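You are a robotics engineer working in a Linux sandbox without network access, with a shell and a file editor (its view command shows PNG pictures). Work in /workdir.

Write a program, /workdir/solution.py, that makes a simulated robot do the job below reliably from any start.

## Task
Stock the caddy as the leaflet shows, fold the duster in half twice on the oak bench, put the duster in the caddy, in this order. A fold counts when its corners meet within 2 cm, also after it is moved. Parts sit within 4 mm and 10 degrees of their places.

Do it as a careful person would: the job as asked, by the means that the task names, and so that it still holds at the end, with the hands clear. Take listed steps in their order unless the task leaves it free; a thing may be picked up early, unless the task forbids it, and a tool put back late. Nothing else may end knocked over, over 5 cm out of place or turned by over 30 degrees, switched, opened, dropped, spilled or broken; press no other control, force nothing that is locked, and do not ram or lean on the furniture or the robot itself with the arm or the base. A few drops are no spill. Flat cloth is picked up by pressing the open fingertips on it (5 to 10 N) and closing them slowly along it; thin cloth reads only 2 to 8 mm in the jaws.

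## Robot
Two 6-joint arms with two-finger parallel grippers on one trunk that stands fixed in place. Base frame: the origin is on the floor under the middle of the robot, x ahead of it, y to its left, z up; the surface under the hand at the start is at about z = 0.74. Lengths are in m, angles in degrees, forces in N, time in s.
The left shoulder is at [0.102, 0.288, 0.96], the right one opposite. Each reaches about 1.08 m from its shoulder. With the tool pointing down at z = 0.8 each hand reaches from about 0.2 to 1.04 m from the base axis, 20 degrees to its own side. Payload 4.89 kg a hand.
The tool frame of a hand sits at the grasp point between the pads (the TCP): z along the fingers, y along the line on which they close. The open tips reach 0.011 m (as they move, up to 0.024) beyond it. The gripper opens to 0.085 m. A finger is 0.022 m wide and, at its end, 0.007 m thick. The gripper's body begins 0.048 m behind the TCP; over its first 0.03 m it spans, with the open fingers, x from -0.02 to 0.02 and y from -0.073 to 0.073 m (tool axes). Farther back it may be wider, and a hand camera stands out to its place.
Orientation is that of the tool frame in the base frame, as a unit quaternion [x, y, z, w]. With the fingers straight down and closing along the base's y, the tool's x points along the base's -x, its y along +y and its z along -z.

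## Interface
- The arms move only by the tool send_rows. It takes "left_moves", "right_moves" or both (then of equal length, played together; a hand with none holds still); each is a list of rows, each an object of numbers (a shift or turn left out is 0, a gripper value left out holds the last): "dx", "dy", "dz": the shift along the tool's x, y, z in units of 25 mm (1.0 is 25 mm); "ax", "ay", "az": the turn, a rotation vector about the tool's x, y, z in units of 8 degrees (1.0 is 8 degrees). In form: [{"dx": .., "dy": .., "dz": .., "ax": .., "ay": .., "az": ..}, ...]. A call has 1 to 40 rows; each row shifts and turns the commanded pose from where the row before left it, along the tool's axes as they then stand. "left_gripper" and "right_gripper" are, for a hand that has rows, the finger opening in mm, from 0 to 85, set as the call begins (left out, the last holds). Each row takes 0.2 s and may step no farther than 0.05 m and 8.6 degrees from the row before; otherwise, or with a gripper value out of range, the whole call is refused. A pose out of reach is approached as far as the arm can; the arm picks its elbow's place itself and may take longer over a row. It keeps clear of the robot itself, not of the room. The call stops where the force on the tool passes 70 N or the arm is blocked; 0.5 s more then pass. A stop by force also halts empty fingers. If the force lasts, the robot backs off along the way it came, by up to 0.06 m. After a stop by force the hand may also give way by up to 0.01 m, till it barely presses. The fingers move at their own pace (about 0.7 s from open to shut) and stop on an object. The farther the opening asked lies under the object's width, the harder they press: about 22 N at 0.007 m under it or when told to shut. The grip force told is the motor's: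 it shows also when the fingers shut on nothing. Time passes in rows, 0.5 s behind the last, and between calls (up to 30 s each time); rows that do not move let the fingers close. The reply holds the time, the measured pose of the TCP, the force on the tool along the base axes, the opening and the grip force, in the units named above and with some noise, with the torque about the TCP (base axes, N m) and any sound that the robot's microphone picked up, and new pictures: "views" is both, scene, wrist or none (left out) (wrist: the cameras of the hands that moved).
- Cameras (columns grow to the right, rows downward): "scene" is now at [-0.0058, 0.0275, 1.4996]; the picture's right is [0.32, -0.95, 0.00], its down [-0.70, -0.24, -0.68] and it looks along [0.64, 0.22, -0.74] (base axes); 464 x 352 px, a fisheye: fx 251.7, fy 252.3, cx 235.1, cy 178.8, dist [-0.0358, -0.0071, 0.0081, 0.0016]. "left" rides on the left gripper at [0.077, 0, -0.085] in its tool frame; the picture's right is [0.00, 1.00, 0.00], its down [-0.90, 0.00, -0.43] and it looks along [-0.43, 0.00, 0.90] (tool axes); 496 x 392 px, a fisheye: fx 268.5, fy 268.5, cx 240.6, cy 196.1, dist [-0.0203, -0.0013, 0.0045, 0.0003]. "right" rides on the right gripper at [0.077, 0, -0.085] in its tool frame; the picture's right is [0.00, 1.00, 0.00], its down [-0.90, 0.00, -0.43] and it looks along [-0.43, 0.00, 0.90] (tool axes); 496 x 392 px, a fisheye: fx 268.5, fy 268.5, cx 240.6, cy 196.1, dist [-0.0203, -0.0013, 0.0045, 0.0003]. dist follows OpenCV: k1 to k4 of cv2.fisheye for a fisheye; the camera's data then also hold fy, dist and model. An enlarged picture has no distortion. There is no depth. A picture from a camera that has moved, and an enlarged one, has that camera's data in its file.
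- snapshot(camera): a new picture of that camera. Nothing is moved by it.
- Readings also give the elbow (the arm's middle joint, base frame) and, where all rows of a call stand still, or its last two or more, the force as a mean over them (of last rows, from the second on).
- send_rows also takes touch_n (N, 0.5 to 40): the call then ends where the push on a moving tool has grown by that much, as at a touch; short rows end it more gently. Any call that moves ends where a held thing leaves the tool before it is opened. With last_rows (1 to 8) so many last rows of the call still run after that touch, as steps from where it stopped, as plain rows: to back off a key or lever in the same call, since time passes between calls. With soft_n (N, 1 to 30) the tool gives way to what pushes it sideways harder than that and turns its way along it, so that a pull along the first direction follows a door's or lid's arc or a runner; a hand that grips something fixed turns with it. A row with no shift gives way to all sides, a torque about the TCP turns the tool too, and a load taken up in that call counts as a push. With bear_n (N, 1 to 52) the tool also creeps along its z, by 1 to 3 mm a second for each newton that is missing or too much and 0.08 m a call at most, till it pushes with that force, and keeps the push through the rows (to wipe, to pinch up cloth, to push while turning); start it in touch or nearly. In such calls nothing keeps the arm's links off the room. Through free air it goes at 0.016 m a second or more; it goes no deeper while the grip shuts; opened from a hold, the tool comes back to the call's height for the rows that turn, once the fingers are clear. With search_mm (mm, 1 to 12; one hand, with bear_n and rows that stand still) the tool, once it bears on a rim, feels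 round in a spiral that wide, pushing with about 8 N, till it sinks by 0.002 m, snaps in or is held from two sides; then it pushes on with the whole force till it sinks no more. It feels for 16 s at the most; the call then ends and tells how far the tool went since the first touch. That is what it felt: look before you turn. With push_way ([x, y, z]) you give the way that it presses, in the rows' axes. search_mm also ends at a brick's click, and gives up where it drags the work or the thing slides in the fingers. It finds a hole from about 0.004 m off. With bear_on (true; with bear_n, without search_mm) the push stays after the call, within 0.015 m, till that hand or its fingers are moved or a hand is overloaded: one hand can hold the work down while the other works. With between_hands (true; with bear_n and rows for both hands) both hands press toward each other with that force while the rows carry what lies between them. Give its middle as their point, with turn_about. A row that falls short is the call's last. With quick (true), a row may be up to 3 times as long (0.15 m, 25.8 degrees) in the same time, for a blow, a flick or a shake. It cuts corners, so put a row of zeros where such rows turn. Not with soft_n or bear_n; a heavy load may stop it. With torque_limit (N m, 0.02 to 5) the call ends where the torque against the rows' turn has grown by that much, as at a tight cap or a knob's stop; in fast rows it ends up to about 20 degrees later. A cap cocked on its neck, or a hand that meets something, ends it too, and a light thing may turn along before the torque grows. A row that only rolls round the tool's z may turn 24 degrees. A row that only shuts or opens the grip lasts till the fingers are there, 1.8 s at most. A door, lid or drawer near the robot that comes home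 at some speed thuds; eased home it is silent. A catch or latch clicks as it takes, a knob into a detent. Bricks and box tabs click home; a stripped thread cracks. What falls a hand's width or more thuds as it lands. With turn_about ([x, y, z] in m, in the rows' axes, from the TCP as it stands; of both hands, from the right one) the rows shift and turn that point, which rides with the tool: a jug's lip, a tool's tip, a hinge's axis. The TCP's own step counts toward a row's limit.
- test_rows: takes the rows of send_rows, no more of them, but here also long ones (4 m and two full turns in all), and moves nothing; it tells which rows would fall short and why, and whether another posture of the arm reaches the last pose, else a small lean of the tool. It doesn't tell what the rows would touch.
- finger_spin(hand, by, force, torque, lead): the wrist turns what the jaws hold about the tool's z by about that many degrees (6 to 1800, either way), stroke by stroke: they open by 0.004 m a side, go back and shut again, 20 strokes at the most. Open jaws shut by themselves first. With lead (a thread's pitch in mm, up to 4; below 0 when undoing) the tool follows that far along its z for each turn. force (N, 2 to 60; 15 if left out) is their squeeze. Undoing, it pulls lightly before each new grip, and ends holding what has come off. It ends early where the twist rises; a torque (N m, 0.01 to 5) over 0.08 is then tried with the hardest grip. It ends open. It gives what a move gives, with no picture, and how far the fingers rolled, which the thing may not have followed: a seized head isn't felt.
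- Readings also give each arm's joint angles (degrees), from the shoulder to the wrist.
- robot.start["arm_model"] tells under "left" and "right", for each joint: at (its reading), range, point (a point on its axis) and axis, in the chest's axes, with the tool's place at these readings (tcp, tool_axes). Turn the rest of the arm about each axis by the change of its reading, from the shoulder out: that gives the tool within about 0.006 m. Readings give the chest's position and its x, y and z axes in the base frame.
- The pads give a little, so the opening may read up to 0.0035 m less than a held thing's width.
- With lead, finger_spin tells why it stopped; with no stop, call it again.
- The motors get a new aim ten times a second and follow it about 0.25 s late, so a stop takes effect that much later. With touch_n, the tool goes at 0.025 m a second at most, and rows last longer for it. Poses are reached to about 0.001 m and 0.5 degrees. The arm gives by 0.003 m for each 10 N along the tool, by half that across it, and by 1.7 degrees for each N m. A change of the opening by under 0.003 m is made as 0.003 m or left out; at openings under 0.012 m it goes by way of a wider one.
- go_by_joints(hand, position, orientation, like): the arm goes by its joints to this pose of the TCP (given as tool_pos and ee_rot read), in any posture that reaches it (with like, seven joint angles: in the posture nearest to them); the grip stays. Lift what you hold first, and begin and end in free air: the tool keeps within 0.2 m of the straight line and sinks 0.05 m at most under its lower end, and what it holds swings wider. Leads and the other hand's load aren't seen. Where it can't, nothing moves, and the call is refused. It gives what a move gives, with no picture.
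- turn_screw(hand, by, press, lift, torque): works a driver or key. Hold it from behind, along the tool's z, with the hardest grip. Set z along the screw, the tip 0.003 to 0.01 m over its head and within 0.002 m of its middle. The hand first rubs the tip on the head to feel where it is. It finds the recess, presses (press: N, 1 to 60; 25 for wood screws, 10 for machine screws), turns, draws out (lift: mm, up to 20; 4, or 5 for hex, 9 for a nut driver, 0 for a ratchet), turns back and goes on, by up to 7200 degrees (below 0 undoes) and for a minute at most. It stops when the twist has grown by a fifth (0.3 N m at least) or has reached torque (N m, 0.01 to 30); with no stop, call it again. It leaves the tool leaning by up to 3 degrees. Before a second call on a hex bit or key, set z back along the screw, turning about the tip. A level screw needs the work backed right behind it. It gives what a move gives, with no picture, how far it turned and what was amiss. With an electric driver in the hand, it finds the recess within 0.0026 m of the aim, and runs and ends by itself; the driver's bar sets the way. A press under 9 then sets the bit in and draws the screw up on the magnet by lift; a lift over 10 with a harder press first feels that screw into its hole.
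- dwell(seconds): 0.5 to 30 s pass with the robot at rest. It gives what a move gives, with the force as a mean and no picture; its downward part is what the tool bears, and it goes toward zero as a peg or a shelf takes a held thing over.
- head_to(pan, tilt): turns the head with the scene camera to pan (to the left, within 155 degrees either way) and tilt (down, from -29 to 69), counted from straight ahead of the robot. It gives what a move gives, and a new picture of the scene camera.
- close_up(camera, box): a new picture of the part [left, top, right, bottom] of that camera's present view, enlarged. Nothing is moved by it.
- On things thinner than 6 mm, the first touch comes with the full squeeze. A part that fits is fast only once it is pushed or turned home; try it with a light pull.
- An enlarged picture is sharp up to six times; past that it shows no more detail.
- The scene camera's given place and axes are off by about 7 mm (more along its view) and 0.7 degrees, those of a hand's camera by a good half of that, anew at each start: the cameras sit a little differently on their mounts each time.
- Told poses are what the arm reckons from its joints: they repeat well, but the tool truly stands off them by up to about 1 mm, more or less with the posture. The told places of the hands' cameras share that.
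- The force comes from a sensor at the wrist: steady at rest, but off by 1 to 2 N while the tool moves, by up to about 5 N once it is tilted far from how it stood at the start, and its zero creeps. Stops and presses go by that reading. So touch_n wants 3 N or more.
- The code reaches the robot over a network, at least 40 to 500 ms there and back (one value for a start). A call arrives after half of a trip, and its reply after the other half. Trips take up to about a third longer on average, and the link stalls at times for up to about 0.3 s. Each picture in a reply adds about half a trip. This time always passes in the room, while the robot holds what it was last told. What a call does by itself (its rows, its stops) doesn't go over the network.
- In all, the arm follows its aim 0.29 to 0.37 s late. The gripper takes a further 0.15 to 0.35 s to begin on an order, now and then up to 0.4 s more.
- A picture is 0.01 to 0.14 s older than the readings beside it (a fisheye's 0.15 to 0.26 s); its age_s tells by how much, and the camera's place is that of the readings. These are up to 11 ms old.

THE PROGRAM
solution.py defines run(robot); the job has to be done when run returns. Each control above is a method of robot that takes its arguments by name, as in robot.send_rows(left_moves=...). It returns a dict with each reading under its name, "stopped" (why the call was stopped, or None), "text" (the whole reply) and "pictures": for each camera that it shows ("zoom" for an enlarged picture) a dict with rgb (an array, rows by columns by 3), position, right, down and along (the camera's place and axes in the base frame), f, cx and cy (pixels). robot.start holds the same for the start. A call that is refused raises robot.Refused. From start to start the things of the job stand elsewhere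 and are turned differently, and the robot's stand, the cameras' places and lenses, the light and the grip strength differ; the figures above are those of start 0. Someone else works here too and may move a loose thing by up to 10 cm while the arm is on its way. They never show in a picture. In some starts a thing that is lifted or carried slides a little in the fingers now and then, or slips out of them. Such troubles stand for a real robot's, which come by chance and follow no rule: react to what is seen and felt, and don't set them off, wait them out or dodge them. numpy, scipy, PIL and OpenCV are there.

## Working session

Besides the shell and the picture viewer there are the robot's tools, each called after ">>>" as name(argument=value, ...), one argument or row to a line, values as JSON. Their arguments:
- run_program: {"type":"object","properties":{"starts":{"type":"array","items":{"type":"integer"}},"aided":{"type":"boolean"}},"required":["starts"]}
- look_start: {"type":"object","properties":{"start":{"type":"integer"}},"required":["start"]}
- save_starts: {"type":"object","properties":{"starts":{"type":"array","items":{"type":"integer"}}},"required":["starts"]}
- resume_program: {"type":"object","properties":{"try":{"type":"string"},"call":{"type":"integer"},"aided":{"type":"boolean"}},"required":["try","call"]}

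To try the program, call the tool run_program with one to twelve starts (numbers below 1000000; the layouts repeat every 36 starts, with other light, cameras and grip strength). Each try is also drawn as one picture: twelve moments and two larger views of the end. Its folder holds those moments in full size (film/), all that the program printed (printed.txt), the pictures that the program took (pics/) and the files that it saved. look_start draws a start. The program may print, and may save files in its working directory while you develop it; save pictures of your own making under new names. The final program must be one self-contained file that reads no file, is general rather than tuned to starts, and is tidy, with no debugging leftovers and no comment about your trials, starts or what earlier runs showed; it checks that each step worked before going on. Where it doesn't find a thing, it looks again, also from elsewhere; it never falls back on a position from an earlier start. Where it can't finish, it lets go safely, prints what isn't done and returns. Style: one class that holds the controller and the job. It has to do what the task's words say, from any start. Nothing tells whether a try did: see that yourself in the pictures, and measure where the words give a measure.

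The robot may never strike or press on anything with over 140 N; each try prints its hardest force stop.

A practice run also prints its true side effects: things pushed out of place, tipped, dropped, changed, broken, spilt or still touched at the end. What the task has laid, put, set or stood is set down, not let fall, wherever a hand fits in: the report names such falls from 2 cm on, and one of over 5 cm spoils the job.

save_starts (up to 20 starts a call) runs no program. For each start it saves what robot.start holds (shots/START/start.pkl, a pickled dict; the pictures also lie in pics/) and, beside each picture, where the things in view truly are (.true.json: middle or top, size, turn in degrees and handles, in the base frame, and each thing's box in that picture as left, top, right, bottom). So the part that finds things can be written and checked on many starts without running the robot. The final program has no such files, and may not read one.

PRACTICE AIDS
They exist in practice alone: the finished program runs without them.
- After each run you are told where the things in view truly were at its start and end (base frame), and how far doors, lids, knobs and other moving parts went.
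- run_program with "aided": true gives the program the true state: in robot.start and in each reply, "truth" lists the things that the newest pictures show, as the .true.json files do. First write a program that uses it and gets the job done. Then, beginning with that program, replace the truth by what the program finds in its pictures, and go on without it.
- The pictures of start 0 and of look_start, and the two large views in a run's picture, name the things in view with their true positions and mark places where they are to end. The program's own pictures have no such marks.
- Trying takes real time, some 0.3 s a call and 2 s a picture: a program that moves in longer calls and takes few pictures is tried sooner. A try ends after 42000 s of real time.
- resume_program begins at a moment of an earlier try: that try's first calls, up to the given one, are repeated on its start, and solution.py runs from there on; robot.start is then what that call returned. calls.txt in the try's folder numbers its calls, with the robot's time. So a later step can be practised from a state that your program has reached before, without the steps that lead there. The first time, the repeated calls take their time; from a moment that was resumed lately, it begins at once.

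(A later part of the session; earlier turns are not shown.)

```bash
cd /workdir && cat src/d_1bearings.py src/d_2stock.py
```

```text
    # ---------------------------------------------------------------- taking one's bearings

    def find_caddy(self, grip=0):
        """Look where the caddy was, and then elsewhere; gives the view that shows it."""
        places = [((0.58, -0.25), 0.26, 0.58), ((0.55, 0.0), 0.26, 0.58), ((0.5, -0.45), 0.26, 0.58)]
        if self.caddy is not None:
            places.insert(0, (self.caddy[:2], 0.16, 0.42))
        for centre, half, distance in places:
            view = self.look("right", at(centre, CADDY_Z), (half, half * 1.2, 0.02), distance, (-20, 0), grip=grip)
            frame, score = match_caddy(view, np.array(centre), (half + 0.12, half + 0.16))
            if score > 0.37:
                self.caddy = frame
                return view
        raise Trouble("the caddy is not to be seen")

    def calibrate(self, hand):
        """Find how the hand's camera sits on its mount, from several views of the empty holes."""
        self.mount[hand] = np.zeros(6)
        toward = heading(placed(self.caddy, HOLES[1]) - BASE_AXIS[hand])
        slant = -direction(toward) * (12 if hand == "right" else 33)
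        guess, sights = np.r_[np.zeros(6), self.caddy], []
        doubt = np.array([0.004, 0.004, 0.007, 0.007, 0.007, 0.007, 0.02, 0.02, 5])

        def misfit(p):
            holes = placed(p[6:], HOLES)
            off = [(project(remounted(view, p[:6]), at(holes[i], HOLE_Z)) - pixel) / view.scale
                   for view, i, pixel in sights]
            return np.r_[np.ravel(off) / 0.0002, (p - np.r_[np.zeros(6), self.caddy]) / doubt]

        for distance, yaw in ((0.4, 0), (0.22, 0), (0.29, 65), (0.29, -85)):
            row = at(placed(guess[6:], HOLES.mean(0)), HOLE_Z)
            view = self.look(hand, row, (0.04, 0.115, 0), distance, slant, yaw)
            better = remounted(view, guess[:6])
            for i, hole in enumerate(placed(guess[6:], HOLES)):
                found = fit_hole(better, hole, HOLE_RADII[i])
                if found is not None:
                    sights.append((view, i, project(better, at(found, HOLE_Z))))
            fit = least_squares(misfit, guess, x_scale=doubt, loss="soft_l1", f_scale=2)
            guess = fit.x
        if len(sights) < 11 or np.std(fit.fun[:-9]) > 3:
            return False
        self.mount[hand], self.caddy = guess[:6], guess[6:]
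        return True

    def map_bench(self):
        """Find the bench's front edge, the board, the duster and the free stretch in between."""
        centre = self.caddy[:2] + [-0.02, 0.4]
        views = [self.look("left", at(centre, BENCH_Z), (0.22, 0.34, 0), 0.56, slant) for slant in ((-16, 0), (0, 0))]
        self.edge = front_edge(views, centre - [0.16, 0.06])
        picture, grid = plan_view(views[1], centre, (0.26, 0.4), BENCH_Z + 0.009, 0.002)
        self.heap = largest_outline(is_duster(picture), grid)[0]
        board, area = largest_outline(is_board(picture), grid)
        self.board = cv2.boxPoints(cv2.minAreaRect(np.float32(board * 1000))) / 1000 if area > 0.01 else None
        right = rectangle(self.caddy, CADDY)[:, 1].max()
        left = right + 0.46 if self.board is None else self.board[:, 1].min()
        self.work = np.array([self.edge + 0.168, (left + right) / 2, BENCH_Z])

    def take_bearings(self):
        for hand in ("right", "left"):
            for attempt in range(3):
                if self.caddy is None or attempt:
                    self.find_caddy()
                if self.calibrate(hand):
                    break
        self.map_bench()

    # ---------------------------------------------------------------- stocking the caddy

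    def weigh(self, view, parts):
        """Give a view its colour evidence, less what the holes and the other parts account for."""
        view.evidence = colour_evidence(view, view.scale)
        for hole, radius in zip(placed(self.caddy, HOLES), HOLE_RADII):
            rim = project(view, [at(hole + direction(a) * (radius + 0.005), HOLE_Z) for a in range(0, 360, 30)])
            cv2.fillConvexPoly(view.evidence[COLOURS.index("dark")], np.int32(rim), -0.3)
        for other in PARTS:
            if other not in parts and other.name in self.seen:
                rows, columns, _ = drawing(view, other, self.seen[other.name].foot, self.seen[other.name].axis)
                view.evidence[:, rows, columns] = np.minimum(view.evidence[:, rows, columns], -0.3)
        return view

    def scan(self, hand, centre, half, parts):
        """Look at a patch of the bench from two sides and note where it shows any of the parts."""
        target, distance = at(centre, BENCH_Z + 0.035), max(0.42, 2.3 * half)
        views = [self.weigh(self.look(hand, target, (half, half, 0.02), distance, (-14, slant)), parts)
                 for slant in (20, -20)]
        found = []
        for part in parts:
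            fit = locate_part(views, part)
            clear = fit and fit.quality.min() > 0.1 and fit.quality.mean() > 0.3 and fit.total > 30000 * part.width
            if clear and -0.01 < fit.middle[2] - BENCH_Z < 0.1:
                self.seen[part.name] = fit
                found.append(part.name)
        return found

    def find_part(self, part):
        """Look closely where the part was last, and then over one stretch of the bench after another."""
        stretches = self.work[:2] + np.array([(0.02, 0.28), (0.02, 0), (0.02, -0.3), (0.2, 0.3), (0.2, -0.3)])
        if part.name in self.seen:
            stretches = sorted(stretches, key=lambda centre: np.linalg.norm(centre - self.seen[part.name].middle[:2]))
        for stretch in [None, *stretches, *(np.array(stretches) - [0.08, 0.06])]:
            if stretch is not None:
                self.scan(self.nearer_hand(stretch), stretch, 0.22, [p for p in PARTS if p.name not in self.seen])
            for _ in range(3):
                if part.name in self.seen:
                    centre = self.seen.pop(part.name).middle[:2]
                    found = self.scan(self.hands_for(centre, 0.72)[0], centre, 0.08, [part])
                    if found and np.linalg.norm(self.seen[part.name].middle[:2] - centre) < 0.025:
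                        return self.seen[part.name]
            self.seen.pop(part.name, None)
        raise Trouble(f"the {part.name} is not to be seen")

    def hands_for(self, place, reach=0.86):
        near = [hand for hand in ("right", "left") if np.linalg.norm(place[:2] - BASE_AXIS[hand]) < reach]
        return near or [self.nearer_hand(place)]

    def things(self, part):
        """Balls that fill the caddy's walls, the duster and all the parts but this one."""
        corners = rectangle(self.caddy, CADDY - 0.008)
        tops = [point for i in range(4) for point in np.linspace(corners[i - 1], corners[i], 25)]
        tops += list(placed(self.caddy, [[x, y] for x in (0.076, 0.102) for y in np.linspace(-0.1, 0.1, 17)]))
        things = [[*point, CADDY_Z - 0.006, 0.004] for point in tops]
        for other in PARTS:
            if other is not part and other.name in self.seen:
                things += balls(other, self.seen[other.name].foot, self.seen[other.name].axis)
        if self.heap is not None:
            things += [[*(point + (self.heap.mean(0) - point) * inward), BENCH_Z + z, 0.018]
                       for point in self.heap[::12] for inward, z in ((0.2, 0.008), (0.5, 0.036), (0.8, 0.046))]
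        return np.array(things)

    def clearance(self, goal, part):
        """How far a hand at the goal, opened for the part, stays from the other things."""
        hand, things = np.array(hand_balls(part, 0.008)), self.things(part)
        centres = goal[:3] + rotation(goal).apply(hand[:, :3])
        return (np.linalg.norm(centres[:, None] - things[:, :3], axis=-1) - hand[:, 3:] - things[:, 3]).min()

    @staticmethod
    def held_at(hold, foot, tilt, yaw):
        """The hand's pose that puts a held part's foot there, its top tilted toward the yaw's direction."""
        goal = pose(foot, yaw, (tilt - hold.angle) * direction(yaw))
        goal[:3] -= rotation(goal).apply(hold.foot)
        return goal

    @staticmethod
    def backed(goal, distance):
        return np.r_[goal[:3] - distance * rotation(goal).apply(UP), goal[3:]]

    def roomiest(self, hold, part, foot):
        """The hand's poses for an upright part, best first."""
        middle = self.easy_yaw(hold.hand, foot, 0, 1)
        goals = [self.held_at(hold, foot, 0, middle + turn) for turn in range(-105, 106, 15)]
        return sorted(goals, key=lambda goal: abs(goal[3] - middle) / 30000 - min(self.clearance(goal, part), 0.025))

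    def grips(self, part, fit):
        """Ways to take hold of a part, as (hold, pose), best first."""
        hands = self.hands_for(fit.middle)
        if fit.axis[2] > 0.95:
            for hand in hands:
                hold = make_hold(hand, 0.05, 0.0, 0.0)
                yield from ((hold, goal) for goal in self.roomiest(hold, part, fit.foot)[:2])
            return
        tilt, pointing, height = fit.tilt, heading(fit.axis), part.width / 2
        lift = fit.middle[2] - BENCH_Z - height
        foot = fit.foot - UP * lift * (lift < 0.005)
        for pitch in ([tilt - 40] if 40 < tilt < 97 else []) + [0.0]:
            lean = np.radians(pitch)
            depth = max(0.006, TIP - (height - 0.002 - 0.011 * np.sin(lean)) / np.cos(lean))
            for hand in hands:
                options = []
                for way in (1,) if pitch else (1, -1):
                    hold = make_hold(hand, MIDDLE, depth, way * tilt - pitch)
                    yaw = self.easy_yaw(hand, fit.foot, pointing + 90 - 90 * way, 360)
                    options.append((hold, self.held_at(hold, foot, way * tilt, yaw)))
                options.sort(key=lambda option: abs(option[1][3]) / 30000 - min(self.clearance(option[1], part), 0.02))
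                for hold, goal in options:
                    reach = max(goal[0], self.backed(goal, 0.25)[0]) - self.edge
                    if not pitch or (self.clearance(goal, part) > 0.004 and reach < 0.27):
                        yield hold, goal

    def in_reach(self, hand, goal):
        """Whether the hand gets to a pose and can back away from it."""
        back = self.backed(goal, 0.1)
        return self.reachable([{hand: q} for q in self.route(hand, goal) + [back, pose(at(back, 0.93), back[3])]])

    def holds(self, hand, part):
        return -0.0112 < self.opening(hand) - part.width < 0.005

    def pick(self, part, fit, check):
        """Take the part where it was seen, if it is still there; gives how it is held."""
        for hold, goal in self.grips(part, fit):
            hand = hold.hand
            self.park(OTHER[hand])
            if self.in_reach(hand, goal):
                break
        else:
            raise Trouble(f"the {part.name} is out of reach")
        shifts = [direction(goal[3] + 90) * reach for reach in np.linspace(-0.018, 0.018, 13) * (abs(hold.angle) > 45)]
        aside = max(shifts, key=lambda xy: min(self.clearance(shifted(goal, xy), part), 0) - np.linalg.norm(xy) / 5)
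        goal = shifted(goal, aside)
        if not self.move(hand, *self.route(hand, self.backed(goal, 0.07)), grip=part.width * 1000 + 18, rest=1):
            return None
        if check:
            view = self.weigh(self.enlarge(hand, fit.middle, (0.06, 0.06, 0.03)), [part])
            total, area = agreement(view, part, fit.foot, fit.axis)
            if total < 0.5 * fit.quality.min() * area:
                return None
        self.move(hand, goal, step=0.003, touch_n=4)
        if np.linalg.norm(aside) > 0.008 and self.place(hand)[2] > goal[2] + 0.005:
            # One finger has landed on the part, which lies against a wall: roll it clear.
            self.move(hand, shifted(self.pose(hand), 0.018 * unit(aside)), step=0.002, bear_n=3, rest=6)
        short = (goal[:3] - self.place(hand)) @ rotation(goal).apply(UP)
        if short < 0.012:
            self.wait([hand], 4, grip=part.width * 1000 - 12)
            if self.holds(hand, part):
                hold.foot[2] += short
                return hold
        self.release(hand, part)
        return None

    def release(self, hand, part):
        self.wait([hand], 3, grip=part.width * 1000 + 14)
        self.move(hand, self.backed(self.pose(hand), 0.075), step=0.025)

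    def low_way(self, hold, part, goal):
        """Poses that take the held part to a goal close over the bench, round or over what stands in between."""
        load = np.array(hand_balls(part, 0) + balls(part, hold.foot, hold.axis))
        things, ends = self.things(part), np.array([self.pose(hold.hand), goal])
        ends[:, 4] = [q[4:] @ direction(q[3]) for q in ends]
        near = ends.copy()
        near[:, 0] = np.clip(near[:, 0], self.edge + 0.06, self.edge + 0.27)
        ways = []
        across = unit(np.cross(near[1, :3] - near[0, :3], UP)[:2])
        for share, aside in product((0.1, 0.5, 0.9), np.arange(-0.12, 0.13, 0.04)):
            middle = shifted(near[0] + share * (near[1] - near[0]), across * aside)
            middle[0] = np.clip(middle[0], self.edge + 0.06, self.edge + 0.27)
            stops = [ends[0], near[0], middle, near[1], ends[1]]
            way = [pose(q[:3], q[3], q[4] * direction(q[3])) for a, b in zip(stops, stops[1:])
                   for q in np.linspace(a, b, 1 + int(np.ceil(np.max(np.abs(b - a)[:5] / [0.011, 0.011, 1, 8, 8]))))[1:]]
            way = np.array([self.pose(hold.hand), *way])
            way[:, 2] = maximum_filter1d([lowest_z(q, load, things) for q in way], 3)
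            cost = np.sum(way[:, 2] - BENCH_Z - 0.04 + 0.5 * np.maximum(0, self.edge + 0.12 - way[:, 0]))
            ways.append((cost, way))
        way = min(ways, key=lambda entry: entry[0])[1]
        way[:2, 2] = np.maximum(way[:2, 2], ends[0, 2] + 0.008)
        way[-2:, 2] = np.maximum(way[-2:, 2], goal[2])
        way[:, 2] = grey_closing(way[:, 2], 5)
        return [*way, goal]

    def carry(self, hold, part, goal):
        """Bring the held part to a pose, stretch by stretch; tells whether it got there, held as before."""
        way = self.low_way(hold, part, goal)
        for stretch in np.array_split(way, (len(way) + 2) // 3):
            self.move(hold.hand, *stretch, step=0.016, rest=1)
            if not self.keeps(hold, part) or self.has_slid(hold, part):
                return False
        return True

    def has_slid(self, hold, part):
        """Look whether the part has slid or swung in the jaws, and if so note how it sits now."""
        place, turn = self.place(hold.hand), self.turn(hold.hand)
        middle = place + turn.apply(hold.foot + 0.03 * hold.axis)
        view = self.weigh(self.enlarge(hold.hand, middle, np.full(3, 0.04)), [part])
        seats = []
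        for slide, swing in product(np.arange(0, 0.04, 0.004), range(-32, 33, 8)):
            spin = Rotation.from_euler("y", swing, degrees=True)
            foot, axis = spin.apply(hold.foot + turn.inv().apply(-slide * UP)), spin.apply(hold.axis)
            total, area = agreement(view, part, place + turn.apply(foot), turn.apply(axis))
            same = slide < 0.006 and not swing
            if same or place[2] + turn.apply(foot)[2] > BENCH_Z - 0.005:
                seats.append((total, same, dict(foot=foot, axis=axis, angle=hold.angle + swing)))
        best, _, seat = max(seats, key=lambda entry: entry[0])
        steady = max(total for total, same, _ in seats if same)
        area = agreement(view, part, place + turn.apply(hold.foot), turn.apply(hold.axis))[1]
        self.debug('INHAND', hold, seat, best, steady, area)
        if best < max(steady + 0.14 * area, 0.25 * area):
            return False
        vars(hold).update(seat)
        return True

    def keeps(self, hold, part):
        """Whether the part is still held; if not, it is to be looked for under the hand."""
        if self.state["stopped"]:
            self.wait([hold.hand], 3)
        if self.holds(hold.hand, part):
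            return True
        self.note(part, at(self.place(hold.hand), BENCH_Z), UP)
        self.release(hold.hand, part)
        return False

    def note(self, part, foot, axis):
        self.seen[part.name] = SimpleNamespace(foot=foot, axis=axis, middle=foot + MIDDLE * axis)

    def relay_place(self, part):
        """A free spot on the bench that both hands reach."""
        things = [thing for thing in (self.heap, self.board, rectangle(self.caddy, CADDY)) if thing is not None]
        others = [fit.middle for name, fit in self.seen.items() if name != part.name]

        def merit(spot):
            room = min([outside(thing, spot) for thing in things] + [np.linalg.norm(spot - o[:2]) - 0.045 for o in others])
            reach = max(np.linalg.norm(spot - axis) for axis in BASE_AXIS.values())
            return min(room, 0.065) + 0.4 * min(spot[0] - self.edge, 0.12) - max(0, reach - 0.8) - 0.01 * abs(spot[1] - self.work[1])

        return max((np.array([self.edge + x, self.work[1] + y]) for x in np.arange(0.06, 0.21, 0.01)
                    for y in np.arange(-0.2, 0.21, 0.01)), key=merit)

    def set_down(self, hold, part, attempt):
        """Stand the held part on the relay spot or, if it is held crosswise, lay it there."""
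        hand, spot = hold.hand, at(self.relay_place(part), BENCH_Z)
        for _ in range(5):
            if abs(hold.angle) < 60:
                foot, axis, goals = spot, UP, self.roomiest(hold, part, spot)
            else:
                pointing, way = (-115, 110, -80)[attempt % 3], np.sign(hold.angle)
                axis = at(direction(pointing), 0)
                foot = spot - MIDDLE * axis + UP * part.width / 2
                yaw = self.easy_yaw(hand, foot, pointing + 90 - 90 * way, 360)
                goals = [self.held_at(hold, foot, way * (part.rest - 1), yaw)]
            goal = next((goal for goal in goals if self.in_reach(hand, goal)), goals[0])
            if self.carry(hold, part, shifted(goal, dz=0.018)):
                break
            if not self.keeps(hold, part):
                return
        self.move(hand, shifted(self.pose(hand), dz=goal[2] - 0.025 - self.place(hand)[2]), step=0.003, touch_n=3)
        self.note(part, foot, axis)
        self.release(hand, part)

    def insert(self, hold, part):
        """Bring the held part up to its hole, look at that, and feel it in; tells whether the hand is rid of it."""
        hand, expected = hold.hand, placed(self.caddy, HOLES[part.hole])
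        seats = self.roomiest(hold, part, at(expected, CADDY_Z - HOLE_DEPTH))
        seat = next(seat for seat in seats if 45 < abs(seat[3] - self.caddy[2]) < 100)
        if not self.carry(hold, part, shifted(seat, -0.07 * direction(self.caddy[2]), HOLE_DEPTH + 0.018)):
            return not self.keeps(hold, part)
        hole = fit_hole(self.enlarge(hand, at(expected, HOLE_Z), (0.04, 0.04, 0)), expected, HOLE_RADII[part.hole])
        self.debug('HOLE', None if hole is None else (hole - expected).round(4))
        if hole is None or np.linalg.norm(hole - expected) > 0.006:
            return False
        seat = shifted(seat, hole - expected)
        if not self.carry(hold, part, shifted(seat, dz=HOLE_DEPTH + 0.016)):
            return not self.keeps(hold, part)
        for search in ({}, {}, {"search_mm": 4}):
            if not self.keeps(hold, part):
                return True
            if search:
                self.wait([hand], 3, bear_n=10, **search)
            else:
                self.move(hand, shifted(seat, dz=-0.004), step=0.003, touch_n=10)
            self.debug('TOUCH', round(self.place(hand)[2] - seat[2], 4), self.state[hand + '_wrist_force'], seat[3])
            if self.place(hand)[2] < seat[2] + 0.007:
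                self.note(part, at(hole, CADDY_Z - HOLE_DEPTH), UP)
                self.release(hand, part)
                return True
        self.move(hand, shifted(self.pose(hand), dz=0.02), step=0.01)
        return not self.keeps(hold, part)

    def missing_parts(self):
        """Look at the caddy; gives the parts that do not stand in their holes."""
        view = self.find_caddy()
        view.evidence = colour_evidence(view, view.scale)
        missing = []
        for part in PARTS:
            hole = placed(self.caddy, HOLES[part.hole])
            visible = SimpleNamespace(**dict(vars(part), heights=np.maximum(part.heights, HOLE_DEPTH)))
            feet = [at(hole + [x, y], CADDY_Z - HOLE_DEPTH) for x in (-0.003, 0, 0.003) for y in (-0.003, 0, 0.003)]
            total, area = max((agreement(view, visible, foot, UP) for foot in feet), key=lambda sums: sums[0])
            self.debug('seated', part.name, round(total / area, 2))
            if total > 0.1 * area:
                self.note(part, feet[4], UP)
            else:
                missing.append(part)
        return missing

    def stock_part(self, part):
        """Pass the part on, from wherever it is, until the right hand has tried it in its hole."""
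        last = None
        for attempt in range(10):
            fit = self.find_part(part)
            moved = last is None or np.linalg.norm(fit.foot - last.foot) > 0.004
            last, hold = fit, self.pick(part, fit, moved)
            if hold is None:
                continue
            ready = hold.hand == "right" and hold.angle == 0
            if ready and self.insert(hold, part):
                return
            self.set_down(hold, part, attempt)
            if ready:
                return
        raise Trouble(f"the {part.name} could not be brought to its hole")

    def stock(self):
        missing = PARTS
        for _ in range(16):
            self.stock_part(missing[0])
            missing = self.missing_parts()
            if not missing:
                return
        raise Trouble("the parts would not stay in their holes")
```

```bash
cd /workdir && cat src/y_dbg.py src/y_state.py | cut -c1-250; cat src/z3.py src/z4.py src/z5.py src/z6.py; cat dev/mk2.sh dev/mkres.py dev/v.py
```

```text
import pickle, time, builtins, traceback
from PIL import Image
np.set_printoptions(precision=4,suppress=True,linewidth=200)
_log=open('log.txt','w')
def print(*a,**k): builtins.print(*a,file=_log,flush=True)
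TN={'brush':'stubby brush'}
def mm(v): return np.round(np.array(v)*1000,1).tolist()
_locate=locate_part
def locate_part(views,part):
    s=Dbg.me; t0=time.time(); f=_locate(views,part); t=s.P.get(TN.get(part.name,part.name)); o=f'  LOC {part.name} '
    if f is not None:
        c=f.foot+f.axis*part.heights[-1]/2; o+=f'c {mm(c)} tilt {np.degrees(np.arccos(f.axis[2])):.0f} hd {heading(f.axis):.0f} q {np.round(f.quality,2)} tot {f.total:.0f}'
        if t: o+=f" ERR {mm(c-t['centre'])} truetilt {t['tilt']}"
    print(o,f'{time.time()-t0:.1f}s'); return f
class Dbg(Job):
    n=0; k=0; truth=None; tag='it'; t0=time.time(); P={}; nv=0
    def __init__(s,robot):
        Job.__init__(s,robot); Dbg.me=s; s.take(robot.start)
    def take(s,r):
        if r.get('truth') is not None:
            s.truth=r['truth']
            for t in s.truth:
                if 'top' in t: continue
                old=s.P.get(t['name'])
                if old and 'centre' in t and np.linalg.norm(np.subtract(old['centre'],t['centre']))>0.003: print('   truth:',t['name'],t['centre'],'tilt',t.get('tilt'),'yaw',t.get('yaw'),'c',s.n)
                s.P[t['name']]=t
    def debug(s,*a):
        if a[0]=='INHAND':
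            _,hold,seat,best,steady,area=a; h=hold.hand; t=s.P.get(TN.get(s.cur.name,s.cur.name)); o=''
            if t: o='truemid-exp '+str(mm(s.turn(h).inv().apply(np.array(t['centre'])-s.place(h))-hold.foot-hold.axis*s.cur.heights[-1]/2))+f" tilt {t['tilt']}"
            print('INHAND',s.cur.name[:5],'ang',round(hold.angle),'d',mm(seat['foot']-hold.foot),round(seat['angle']-hold.angle),f'best {best/area:.2f} gain {(best-steady)/area:.2f}',o,'w',s.nv)
        elif a[0]=='SHEET': s.quad('SHEET',a[1])
        elif a[0]=='JAWS':
            for h in HANDS:
                v=s.call('close_up',camera=h,box=[160,160,320,290])['pictures']['zoom']; s.k+=1; Image.fromarray(v['rgb']).save(f's{s.k:02d}_{a[0]}{h}.png')
            print(a[0],np.round(1000*(s.corners()-s.place('right'))).astype(int).tolist(),s.place('right'),s.place('left'))
        elif a[0] in('HANG','LAID'):
            v=s.call('close_up',camera='right',box=[60,40,430,390])['pictures']['zoom']; s.k+=1; Image.fromarray(v['rgb']).save(f's{s.k:02d}_{a[0]}.png'); C=s.corners(); D=np.linalg.norm(C[:,None]-C,axis=-1)*1000
            print(a[0],np.round(1000*(C-s.place('right'))).astype(int).tolist(),'D',np.round([D[0,1],D[1,2],D[2,3],D[3,0],D[0,2],D[1,3]]).astype(int).tolist(),'c',s.n)
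        else: print(*a)
    cap=2500; wide=50; low=True
    def quad(s,tag,q):
        C=s.corners(); o=f"{tag} edges {mm(q.edges)} stray {mm(q.stray)} gaps {mm(q.gaps)} rel {mm(q.corners-s.work[:2])}"
        if C is not None:
            D=np.linalg.norm(C[:,None]-C,axis=-1)*1000
            o+=f"\n     TRUE {mm(C-s.work)} d01,12,23,30,02,13 {np.round([D[0,1],D[1,2],D[2,3],D[3,0],D[0,2],D[1,3]]).astype(int).tolist()}"
        print(o,s.stamp())
    def survey(s,*a,**k):
        r=Job.survey(s,*a,**k); t=s.P.get('duster'); print('SURVEY area %.4f'%r[1],t and t.get('open'),s.stamp()); return r
    def measure(s,*a):
        q=Job.measure(s,*a); s.quad('MEASURE '+traceback.extract_stack()[-2].name,q); return q
    def pinch(s,grips,*a,**k):
        r=Job.pinch(s,grips,*a,**k); C=s.corners()
        print('PINCH',{h:(mm(sp-s.work[:2]),round(y),round(s.opening(h)*1000,1),None if C is None else round(1000*np.hypot(*(C[:,:2]-sp).T).min())) for h,(sp,y,*_) in grips.items()},r,s.stamp()); return r
    def has_slid(s,hold,part):
        s.cur=part; s.hold0=SimpleNamespace(**vars(hold)); return Job.has_slid(s,hold,part)
    def call(s,control,**a):
        if s.state['time_s']>s.cap: raise KeyError('time cap')
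        r=Job.call(s,control,**a); s.n+=1; s.take(r)
        if r.get('stopped') and 'as much as was asked' not in r['stopped']: print('STOP c',s.n,r['stopped'][:160])
        if control=='test_rows' and 'every row' not in r['text']: print('TEST',r['text'][:130].replace('\n',' '))
        if 'search_mm' in a: print('SEARCH',r['text'][-260:].replace('\n',' '),list(r)[-6:])
        if 'sound' in r and r['sound']: print('SOUND c',s.n,r['sound'])
        return r
    def corners(s):
        t=s.P.get('duster'); return None if t is None else np.array(t['own_corners'])
    def follow(s,legs,**k):
        ok=Job.follow(s,legs,**k)
        if not ok and not k.get('touch_n') and not k.get('bear_n'): print('SHORT c',s.n,{h:np.round(s.place(h)-q[:3],3).tolist() for h,q in legs[-1].items()})
        return ok
    def enlarge(s,hand,target,half):
        s.v=v=Job.enlarge(s,hand,target,half); s.nv+=1
        d=dict(vars(v),rgb=cv2.imencode('.png',v.rgb)[1])
        pickle.dump(dict(view=d,truth=dict(s.P),fresh=[t['name'] for t in s.truth or []],by=[f.name for f in traceback.extract_stack()[-5:-1]],hand=hand,target=target,half=half,call=s.n,hold=getattr(s,'hold0',None),part=getattr(s,'cur',PARTS[0]).hole
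        return v
    def stamp(s): return f"t {s.state['time_s']:.0f} real {time.time()-s.t0:.0f} c {s.n} w {s.nv}"
    def tr(s,name,key='centre'): return s.P.get(name,{}).get(key)
    def calibrate(s,hand):
        r=Job.calibrate(s,hand); m=s.mount[hand]; print('CAL',hand,r,mm(m[:3]),np.round(np.degrees(m[3:]),2),'caddy',s.caddy,s.tr('caddy'),s.stamp()); return r
    def find_caddy(s,*a,**k):
        r=Job.find_caddy(s,*a,**k); print('CADDY',s.caddy,s.tr('caddy'),s.stamp()); return r
    def map_bench(s):
        Job.map_bench(s); print('MAP edge-caddy',round(s.edge-s.caddy[0],4),'work',s.work,'board',None if s.board is None else s.board.mean(0),s.tr('cleaning job board'),s.stamp())
    def scan(s,hand,centre,half,parts):
        print('SCAN',hand,centre,half,s.stamp()); return Job.scan(s,hand,centre,half,parts)
    def pick(s,part,fit,check):
        r=Job.pick(s,part,fit,check); print('PICK',part.name,r and (r.hand,round(r.angle),s.opening(r.hand),s.pose(r.hand).round(3)),s.stamp()); return r
    def release(s,hand,part):
        print('RELEASE',hand,s.pose(hand).round(4),s.state[hand+'_wrist_force'],s.opening(hand),s.stamp()); Job.release(s,hand,part)
    def insert(s,hold,part):
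        r=Job.insert(s,hold,part); print('INSERT',part.name,r,s.stamp()); return r
STATES=[{'name': '028_start180', 'keys': [[0.5805, 0.1122, 1.0271], [0.5804, 0.1107, 0.97], [0.5846, -0.2244, 0.9961]], 'caddy': [0.54752, -0.22526, -0.03008], 'work': [0.52702, 0.11128, 0.74], 'edge': 0.359020686771207, 'board': [[0.4205200076103210
class Rob:
    def __init__(s,r): s.r=r; s.start=dict(r.start); s.start['pictures']={h:r.snapshot(camera=h)['pictures'][h] for h in HANDS}
    def __getattr__(s,k): return getattr(s.r,k)
def resumed(robot,cls=None):
    rb=Rob(robot); s=(cls or Dbg)(rb); s.call('dwell',seconds=0.5)
    st=min(STATES,key=lambda t:np.abs(np.subtract(t['keys'],s.place('right'))).sum(1).min()); print('STATE',st['name']); s.name=st['name']
    s.caddy,s.work,s.board=(np.array(st[k]) for k in('caddy','work','board')); s.edge=st['edge']; s.mount={h:np.array(v) for h,v in st['mount'].items()}
    return s
def shot(s,tag,hand=None,half=0.13,dz=-0.08):
    """scene zoom on what hangs under the right hand; true corners in the tool frame"""
    c=s.place('right')+[0,0,dz]
    if hand: v=s.enlarge(hand,c,(half,)*3)
    else:
        if not hasattr(s,'scene'): s.scene=s.call('snapshot',camera='scene')['pictures']['scene']
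        p=s.scene; w=SimpleNamespace(dist=p['dist'],place=np.array(p['position']),axes=np.c_[p['right'],p['down'],p['along']],focus=np.array([p['f'],p['fy']]),centre=np.array([p['cx'],p['cy']]))
        px=project(w,c); b=np.clip([px[0]-55,px[1]-50,px[0]+55,px[1]+50],0,[464,352,464,352]).astype(int).tolist(); v=SimpleNamespace(rgb=s.call('close_up',camera='scene',box=b)['pictures']['zoom']['rgb'])
    s.k+=1; Image.fromarray(v.rgb).save(f's{s.k:02d}_{tag}.png'); C=s.corners()
    print('SHOT',tag,np.round(1000*(C-s.place('right'))).astype(int).tolist(),'maxd',round(1000*np.linalg.norm(C[:,None]-C,axis=-1).max()))

def run(robot):
    s=Dbg(robot); s.cap=1100
    try:
        s.take_bearings(); s.stock(); print('STOCKED',s.stamp())
    except (Trouble,KeyError) as e: print('TROUBLE',e)
    except Exception: print(traceback.format_exc()); raise

def run(robot):
    s=Dbg(robot); s.cap=520; s.wide=(50,58)[int(robot.start['pictures']['left']['f']*1000)%2]; print('WIDE',s.wide)
    try:
        s.take_bearings(); s.stow(s.second_fold(s.first_fold(s.spread_out()))); print('DONE',s.stamp())
    except (Trouble,KeyError,Mishap) as e: print('TROUBLE',e)
    except Exception: print(traceback.format_exc()); raise
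def run(robot):
    s=resumed(robot)
    try:
        strip=s.first_fold(s.spread_out()); print('edge',s.edge,'work',s.work,'c',s.n)
        s.park('left','right')
        for dy in (0,-0.07,0.13):
          for dx in (0,0.1):
            line=np.array([[s.edge-0.004+dx,s.work[1]-0.04+dy+0.06],[s.edge-0.004+dx,s.work[1]-0.04+dy-0.06]])
            for p in (-45,-60,-75):
                print('R',dy,dx,p,s.reachable([s.clasp(line,0,0.15,0),s.clasp(line,-0.02,0.08,p/2),s.clasp(line,-0.03,0.03,p),s.clasp(line,0,0,p)]))
    except Exception: print(traceback.format_exc())
def run(robot):
    s=Dbg(robot); s.cap=900
    try:
        c=[t for t in robot.start['truth'] if t['name']=='caddy' and 'centre' in t][0]['centre']
        s.edge=c[0]+0.13-0.315; s.work=np.array([s.edge+0.168,c[1]+0.32,0.74]); print('work',s.work)
        s.park('left','right',grip=50)
        for far,ln,lf,yf in (('right',20,20,0),('right',20,20,180),('right',15,15,0),('right',25,10,0),('right',10,25,0),('right',35,0,0),('right',10,10,0),('left',20,20,0),('left',15,15,0)):
            near=OTHER[far]; o=[]
            for y in (0.12,0,-0.12):
                def P(d,wide=0):
                    return {far:pose(s.work+[0.06,y+SIDE[far]*wide,0.15],yf,(lf,0)),near:pose(s.work+[0.06-d,y+SIDE[near]*wide,0.15],0,(-ln,0))}
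                if not o:
                    s.follow([P(0.26,0.16)])
                ok=s.follow([P(0.26)])
                if not ok: o.append('no'); s.follow([P(0.26,0.16)]); continue
                s.follow([P(0.18)],step=0.02) and s.follow([P(0.09)],step=0.004)
                o.append(round(1000*(s.place(far)[0]-s.place(near)[0])))
                print('J',far,ln,lf,yf,y,o[-1],s.state['stopped'] and s.state['stopped'][-90:],s.state['left_joint angles'],s.state['right_joint angles'])
                s.follow([P(0.26)])
            s.follow([P(0.26,0.16)])
            print('RES',far,ln,lf,yf,o)
    except Exception: print(traceback.format_exc())
#!/bin/bash
cd /workdir/src; cat a_head.py $(ls b_*.py 2>/dev/null) c_motion.py $(ls d_*.py 2>/dev/null) e_cloth.py $(ls f_*.py 2>/dev/null) "$@" > ../solution.py; python3 -m py_compile ../solution.py
import sys,glob,json,pickle,numpy as np
T=[]
for pat in sys.argv[1:]:
  for r in sorted(glob.glob(f'/workdir/runs/{pat}*')):
    W=[pickle.load(open(f,'rb')) for f in sorted(glob.glob(r+'/w*.pkl'))]; d=W[-1]
    R=lambda a:np.round(a,5).tolist()
    T.append(dict(name=r.split('/')[-1],keys=[R(w['pose'][:3]) for w in W if w['hand']=='right' and w['work'] is not None],caddy=R(d['caddy']),work=R(d['work']),edge=float(d['edge']),board=R(d['board']),mount={h:R(v) for h,v in d['mount'].items()}))
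open('/workdir/src/y_state.py','w').write('STATES='+repr(T)+'''
class Rob:
    def __init__(s,r): s.r=r; s.start=dict(r.start); s.start['pictures']={h:r.snapshot(camera=h)['pictures'][h] for h in HANDS}
    def __getattr__(s,k): return getattr(s.r,k)
def resumed(robot,cls=None):
    rb=Rob(robot); s=(cls or Dbg)(rb); s.call('dwell',seconds=0.5)
    st=min(STATES,key=lambda t:np.abs(np.subtract(t['keys'],s.place('right'))).sum(1).min()); print('STATE',st['name']); s.name=st['name']
    s.caddy,s.work,s.board=(np.array(st[k]) for k in('caddy','work','board')); s.edge=st['edge']; s.mount={h:np.array(v) for h,v in st['mount'].items()}
    return s
def shot(s,tag,hand=None,half=0.13,dz=-0.08):
    """scene zoom on what hangs under the right hand; true corners in the tool frame"""
    c=s.place('right')+[0,0,dz]
    if hand: v=s.enlarge(hand,c,(half,)*3)
    else:
        if not hasattr(s,'scene'): s.scene=s.call('snapshot',camera='scene')['pictures']['scene']
        p=s.scene; w=SimpleNamespace(dist=p['dist'],place=np.array(p['position']),axes=np.c_[p['right'],p['down'],p['along']],focus=np.array([p['f'],p['fy']]),centre=np.array([p['cx'],p['cy']]))
        px=project(w,c); b=np.clip([px[0]-55,px[1]-50,px[0]+55,px[1]+50],0,[464,352,464,352]).astype(int).tolist(); v=SimpleNamespace(rgb=s.call('close_up',camera='scene',box=b)['pictures']['zoom']['rgb'])
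    s.k+=1; Image.fromarray(v.rgb).save(f's{s.k:02d}_{tag}.png'); C=s.corners()
    print('SHOT',tag,np.round(1000*(C-s.place('right'))).astype(int).tolist(),'maxd',round(1000*np.linalg.norm(C[:,None]-C,axis=-1).max()))
''')
exec(open('/workdir/dev/t4.py').read())
from PIL import Image
import sys,re; sys.path.insert(0,'/workdir/dev')
from mont import mont
F=[]
for pat in sys.argv[1:]:
  for p in sorted(glob.glob(f'/workdir/runs/{pat}*')):
    r=p.split('/')[-1]
    for l in open(p+'/log.txt'):
        if 'truth:' in l or l.startswith(('SURVEY','MEASURE run')): continue
        print(re.sub(r' rel .*','',l.rstrip())[:260])
    F+=[cv2.resize(np.array(Image.open(f).convert('RGB')),(400,360)) for f in sorted(glob.glob(p+'/s[0-9]*.png'))]+[cv2.resize(plan(one(r,k),0.19),(360,360)) for k in range(2,nv(r)+1)]
mont(F,'/tmp/a.png',min(len(F),4),0.85)
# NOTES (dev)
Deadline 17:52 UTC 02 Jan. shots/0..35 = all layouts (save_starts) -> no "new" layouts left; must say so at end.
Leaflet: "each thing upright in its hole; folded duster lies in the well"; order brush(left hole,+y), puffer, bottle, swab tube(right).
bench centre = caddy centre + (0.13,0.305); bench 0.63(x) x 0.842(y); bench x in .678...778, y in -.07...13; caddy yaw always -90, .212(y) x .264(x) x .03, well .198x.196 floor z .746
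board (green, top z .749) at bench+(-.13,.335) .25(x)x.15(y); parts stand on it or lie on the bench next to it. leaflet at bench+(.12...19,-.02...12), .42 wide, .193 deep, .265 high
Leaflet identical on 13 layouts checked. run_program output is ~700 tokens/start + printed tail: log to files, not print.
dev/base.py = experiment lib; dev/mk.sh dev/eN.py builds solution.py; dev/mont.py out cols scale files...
Sim speed: ~1x real when cloth untouched, ~4x slower once cloth is touched. Pinch (open 45, touch, bear_n 7, close in steps) works; TCP z ~0.7654 closed, width .0024 on a corner.
Hanging by corner: kite, flaps inward, adjacent corners near axis.
```

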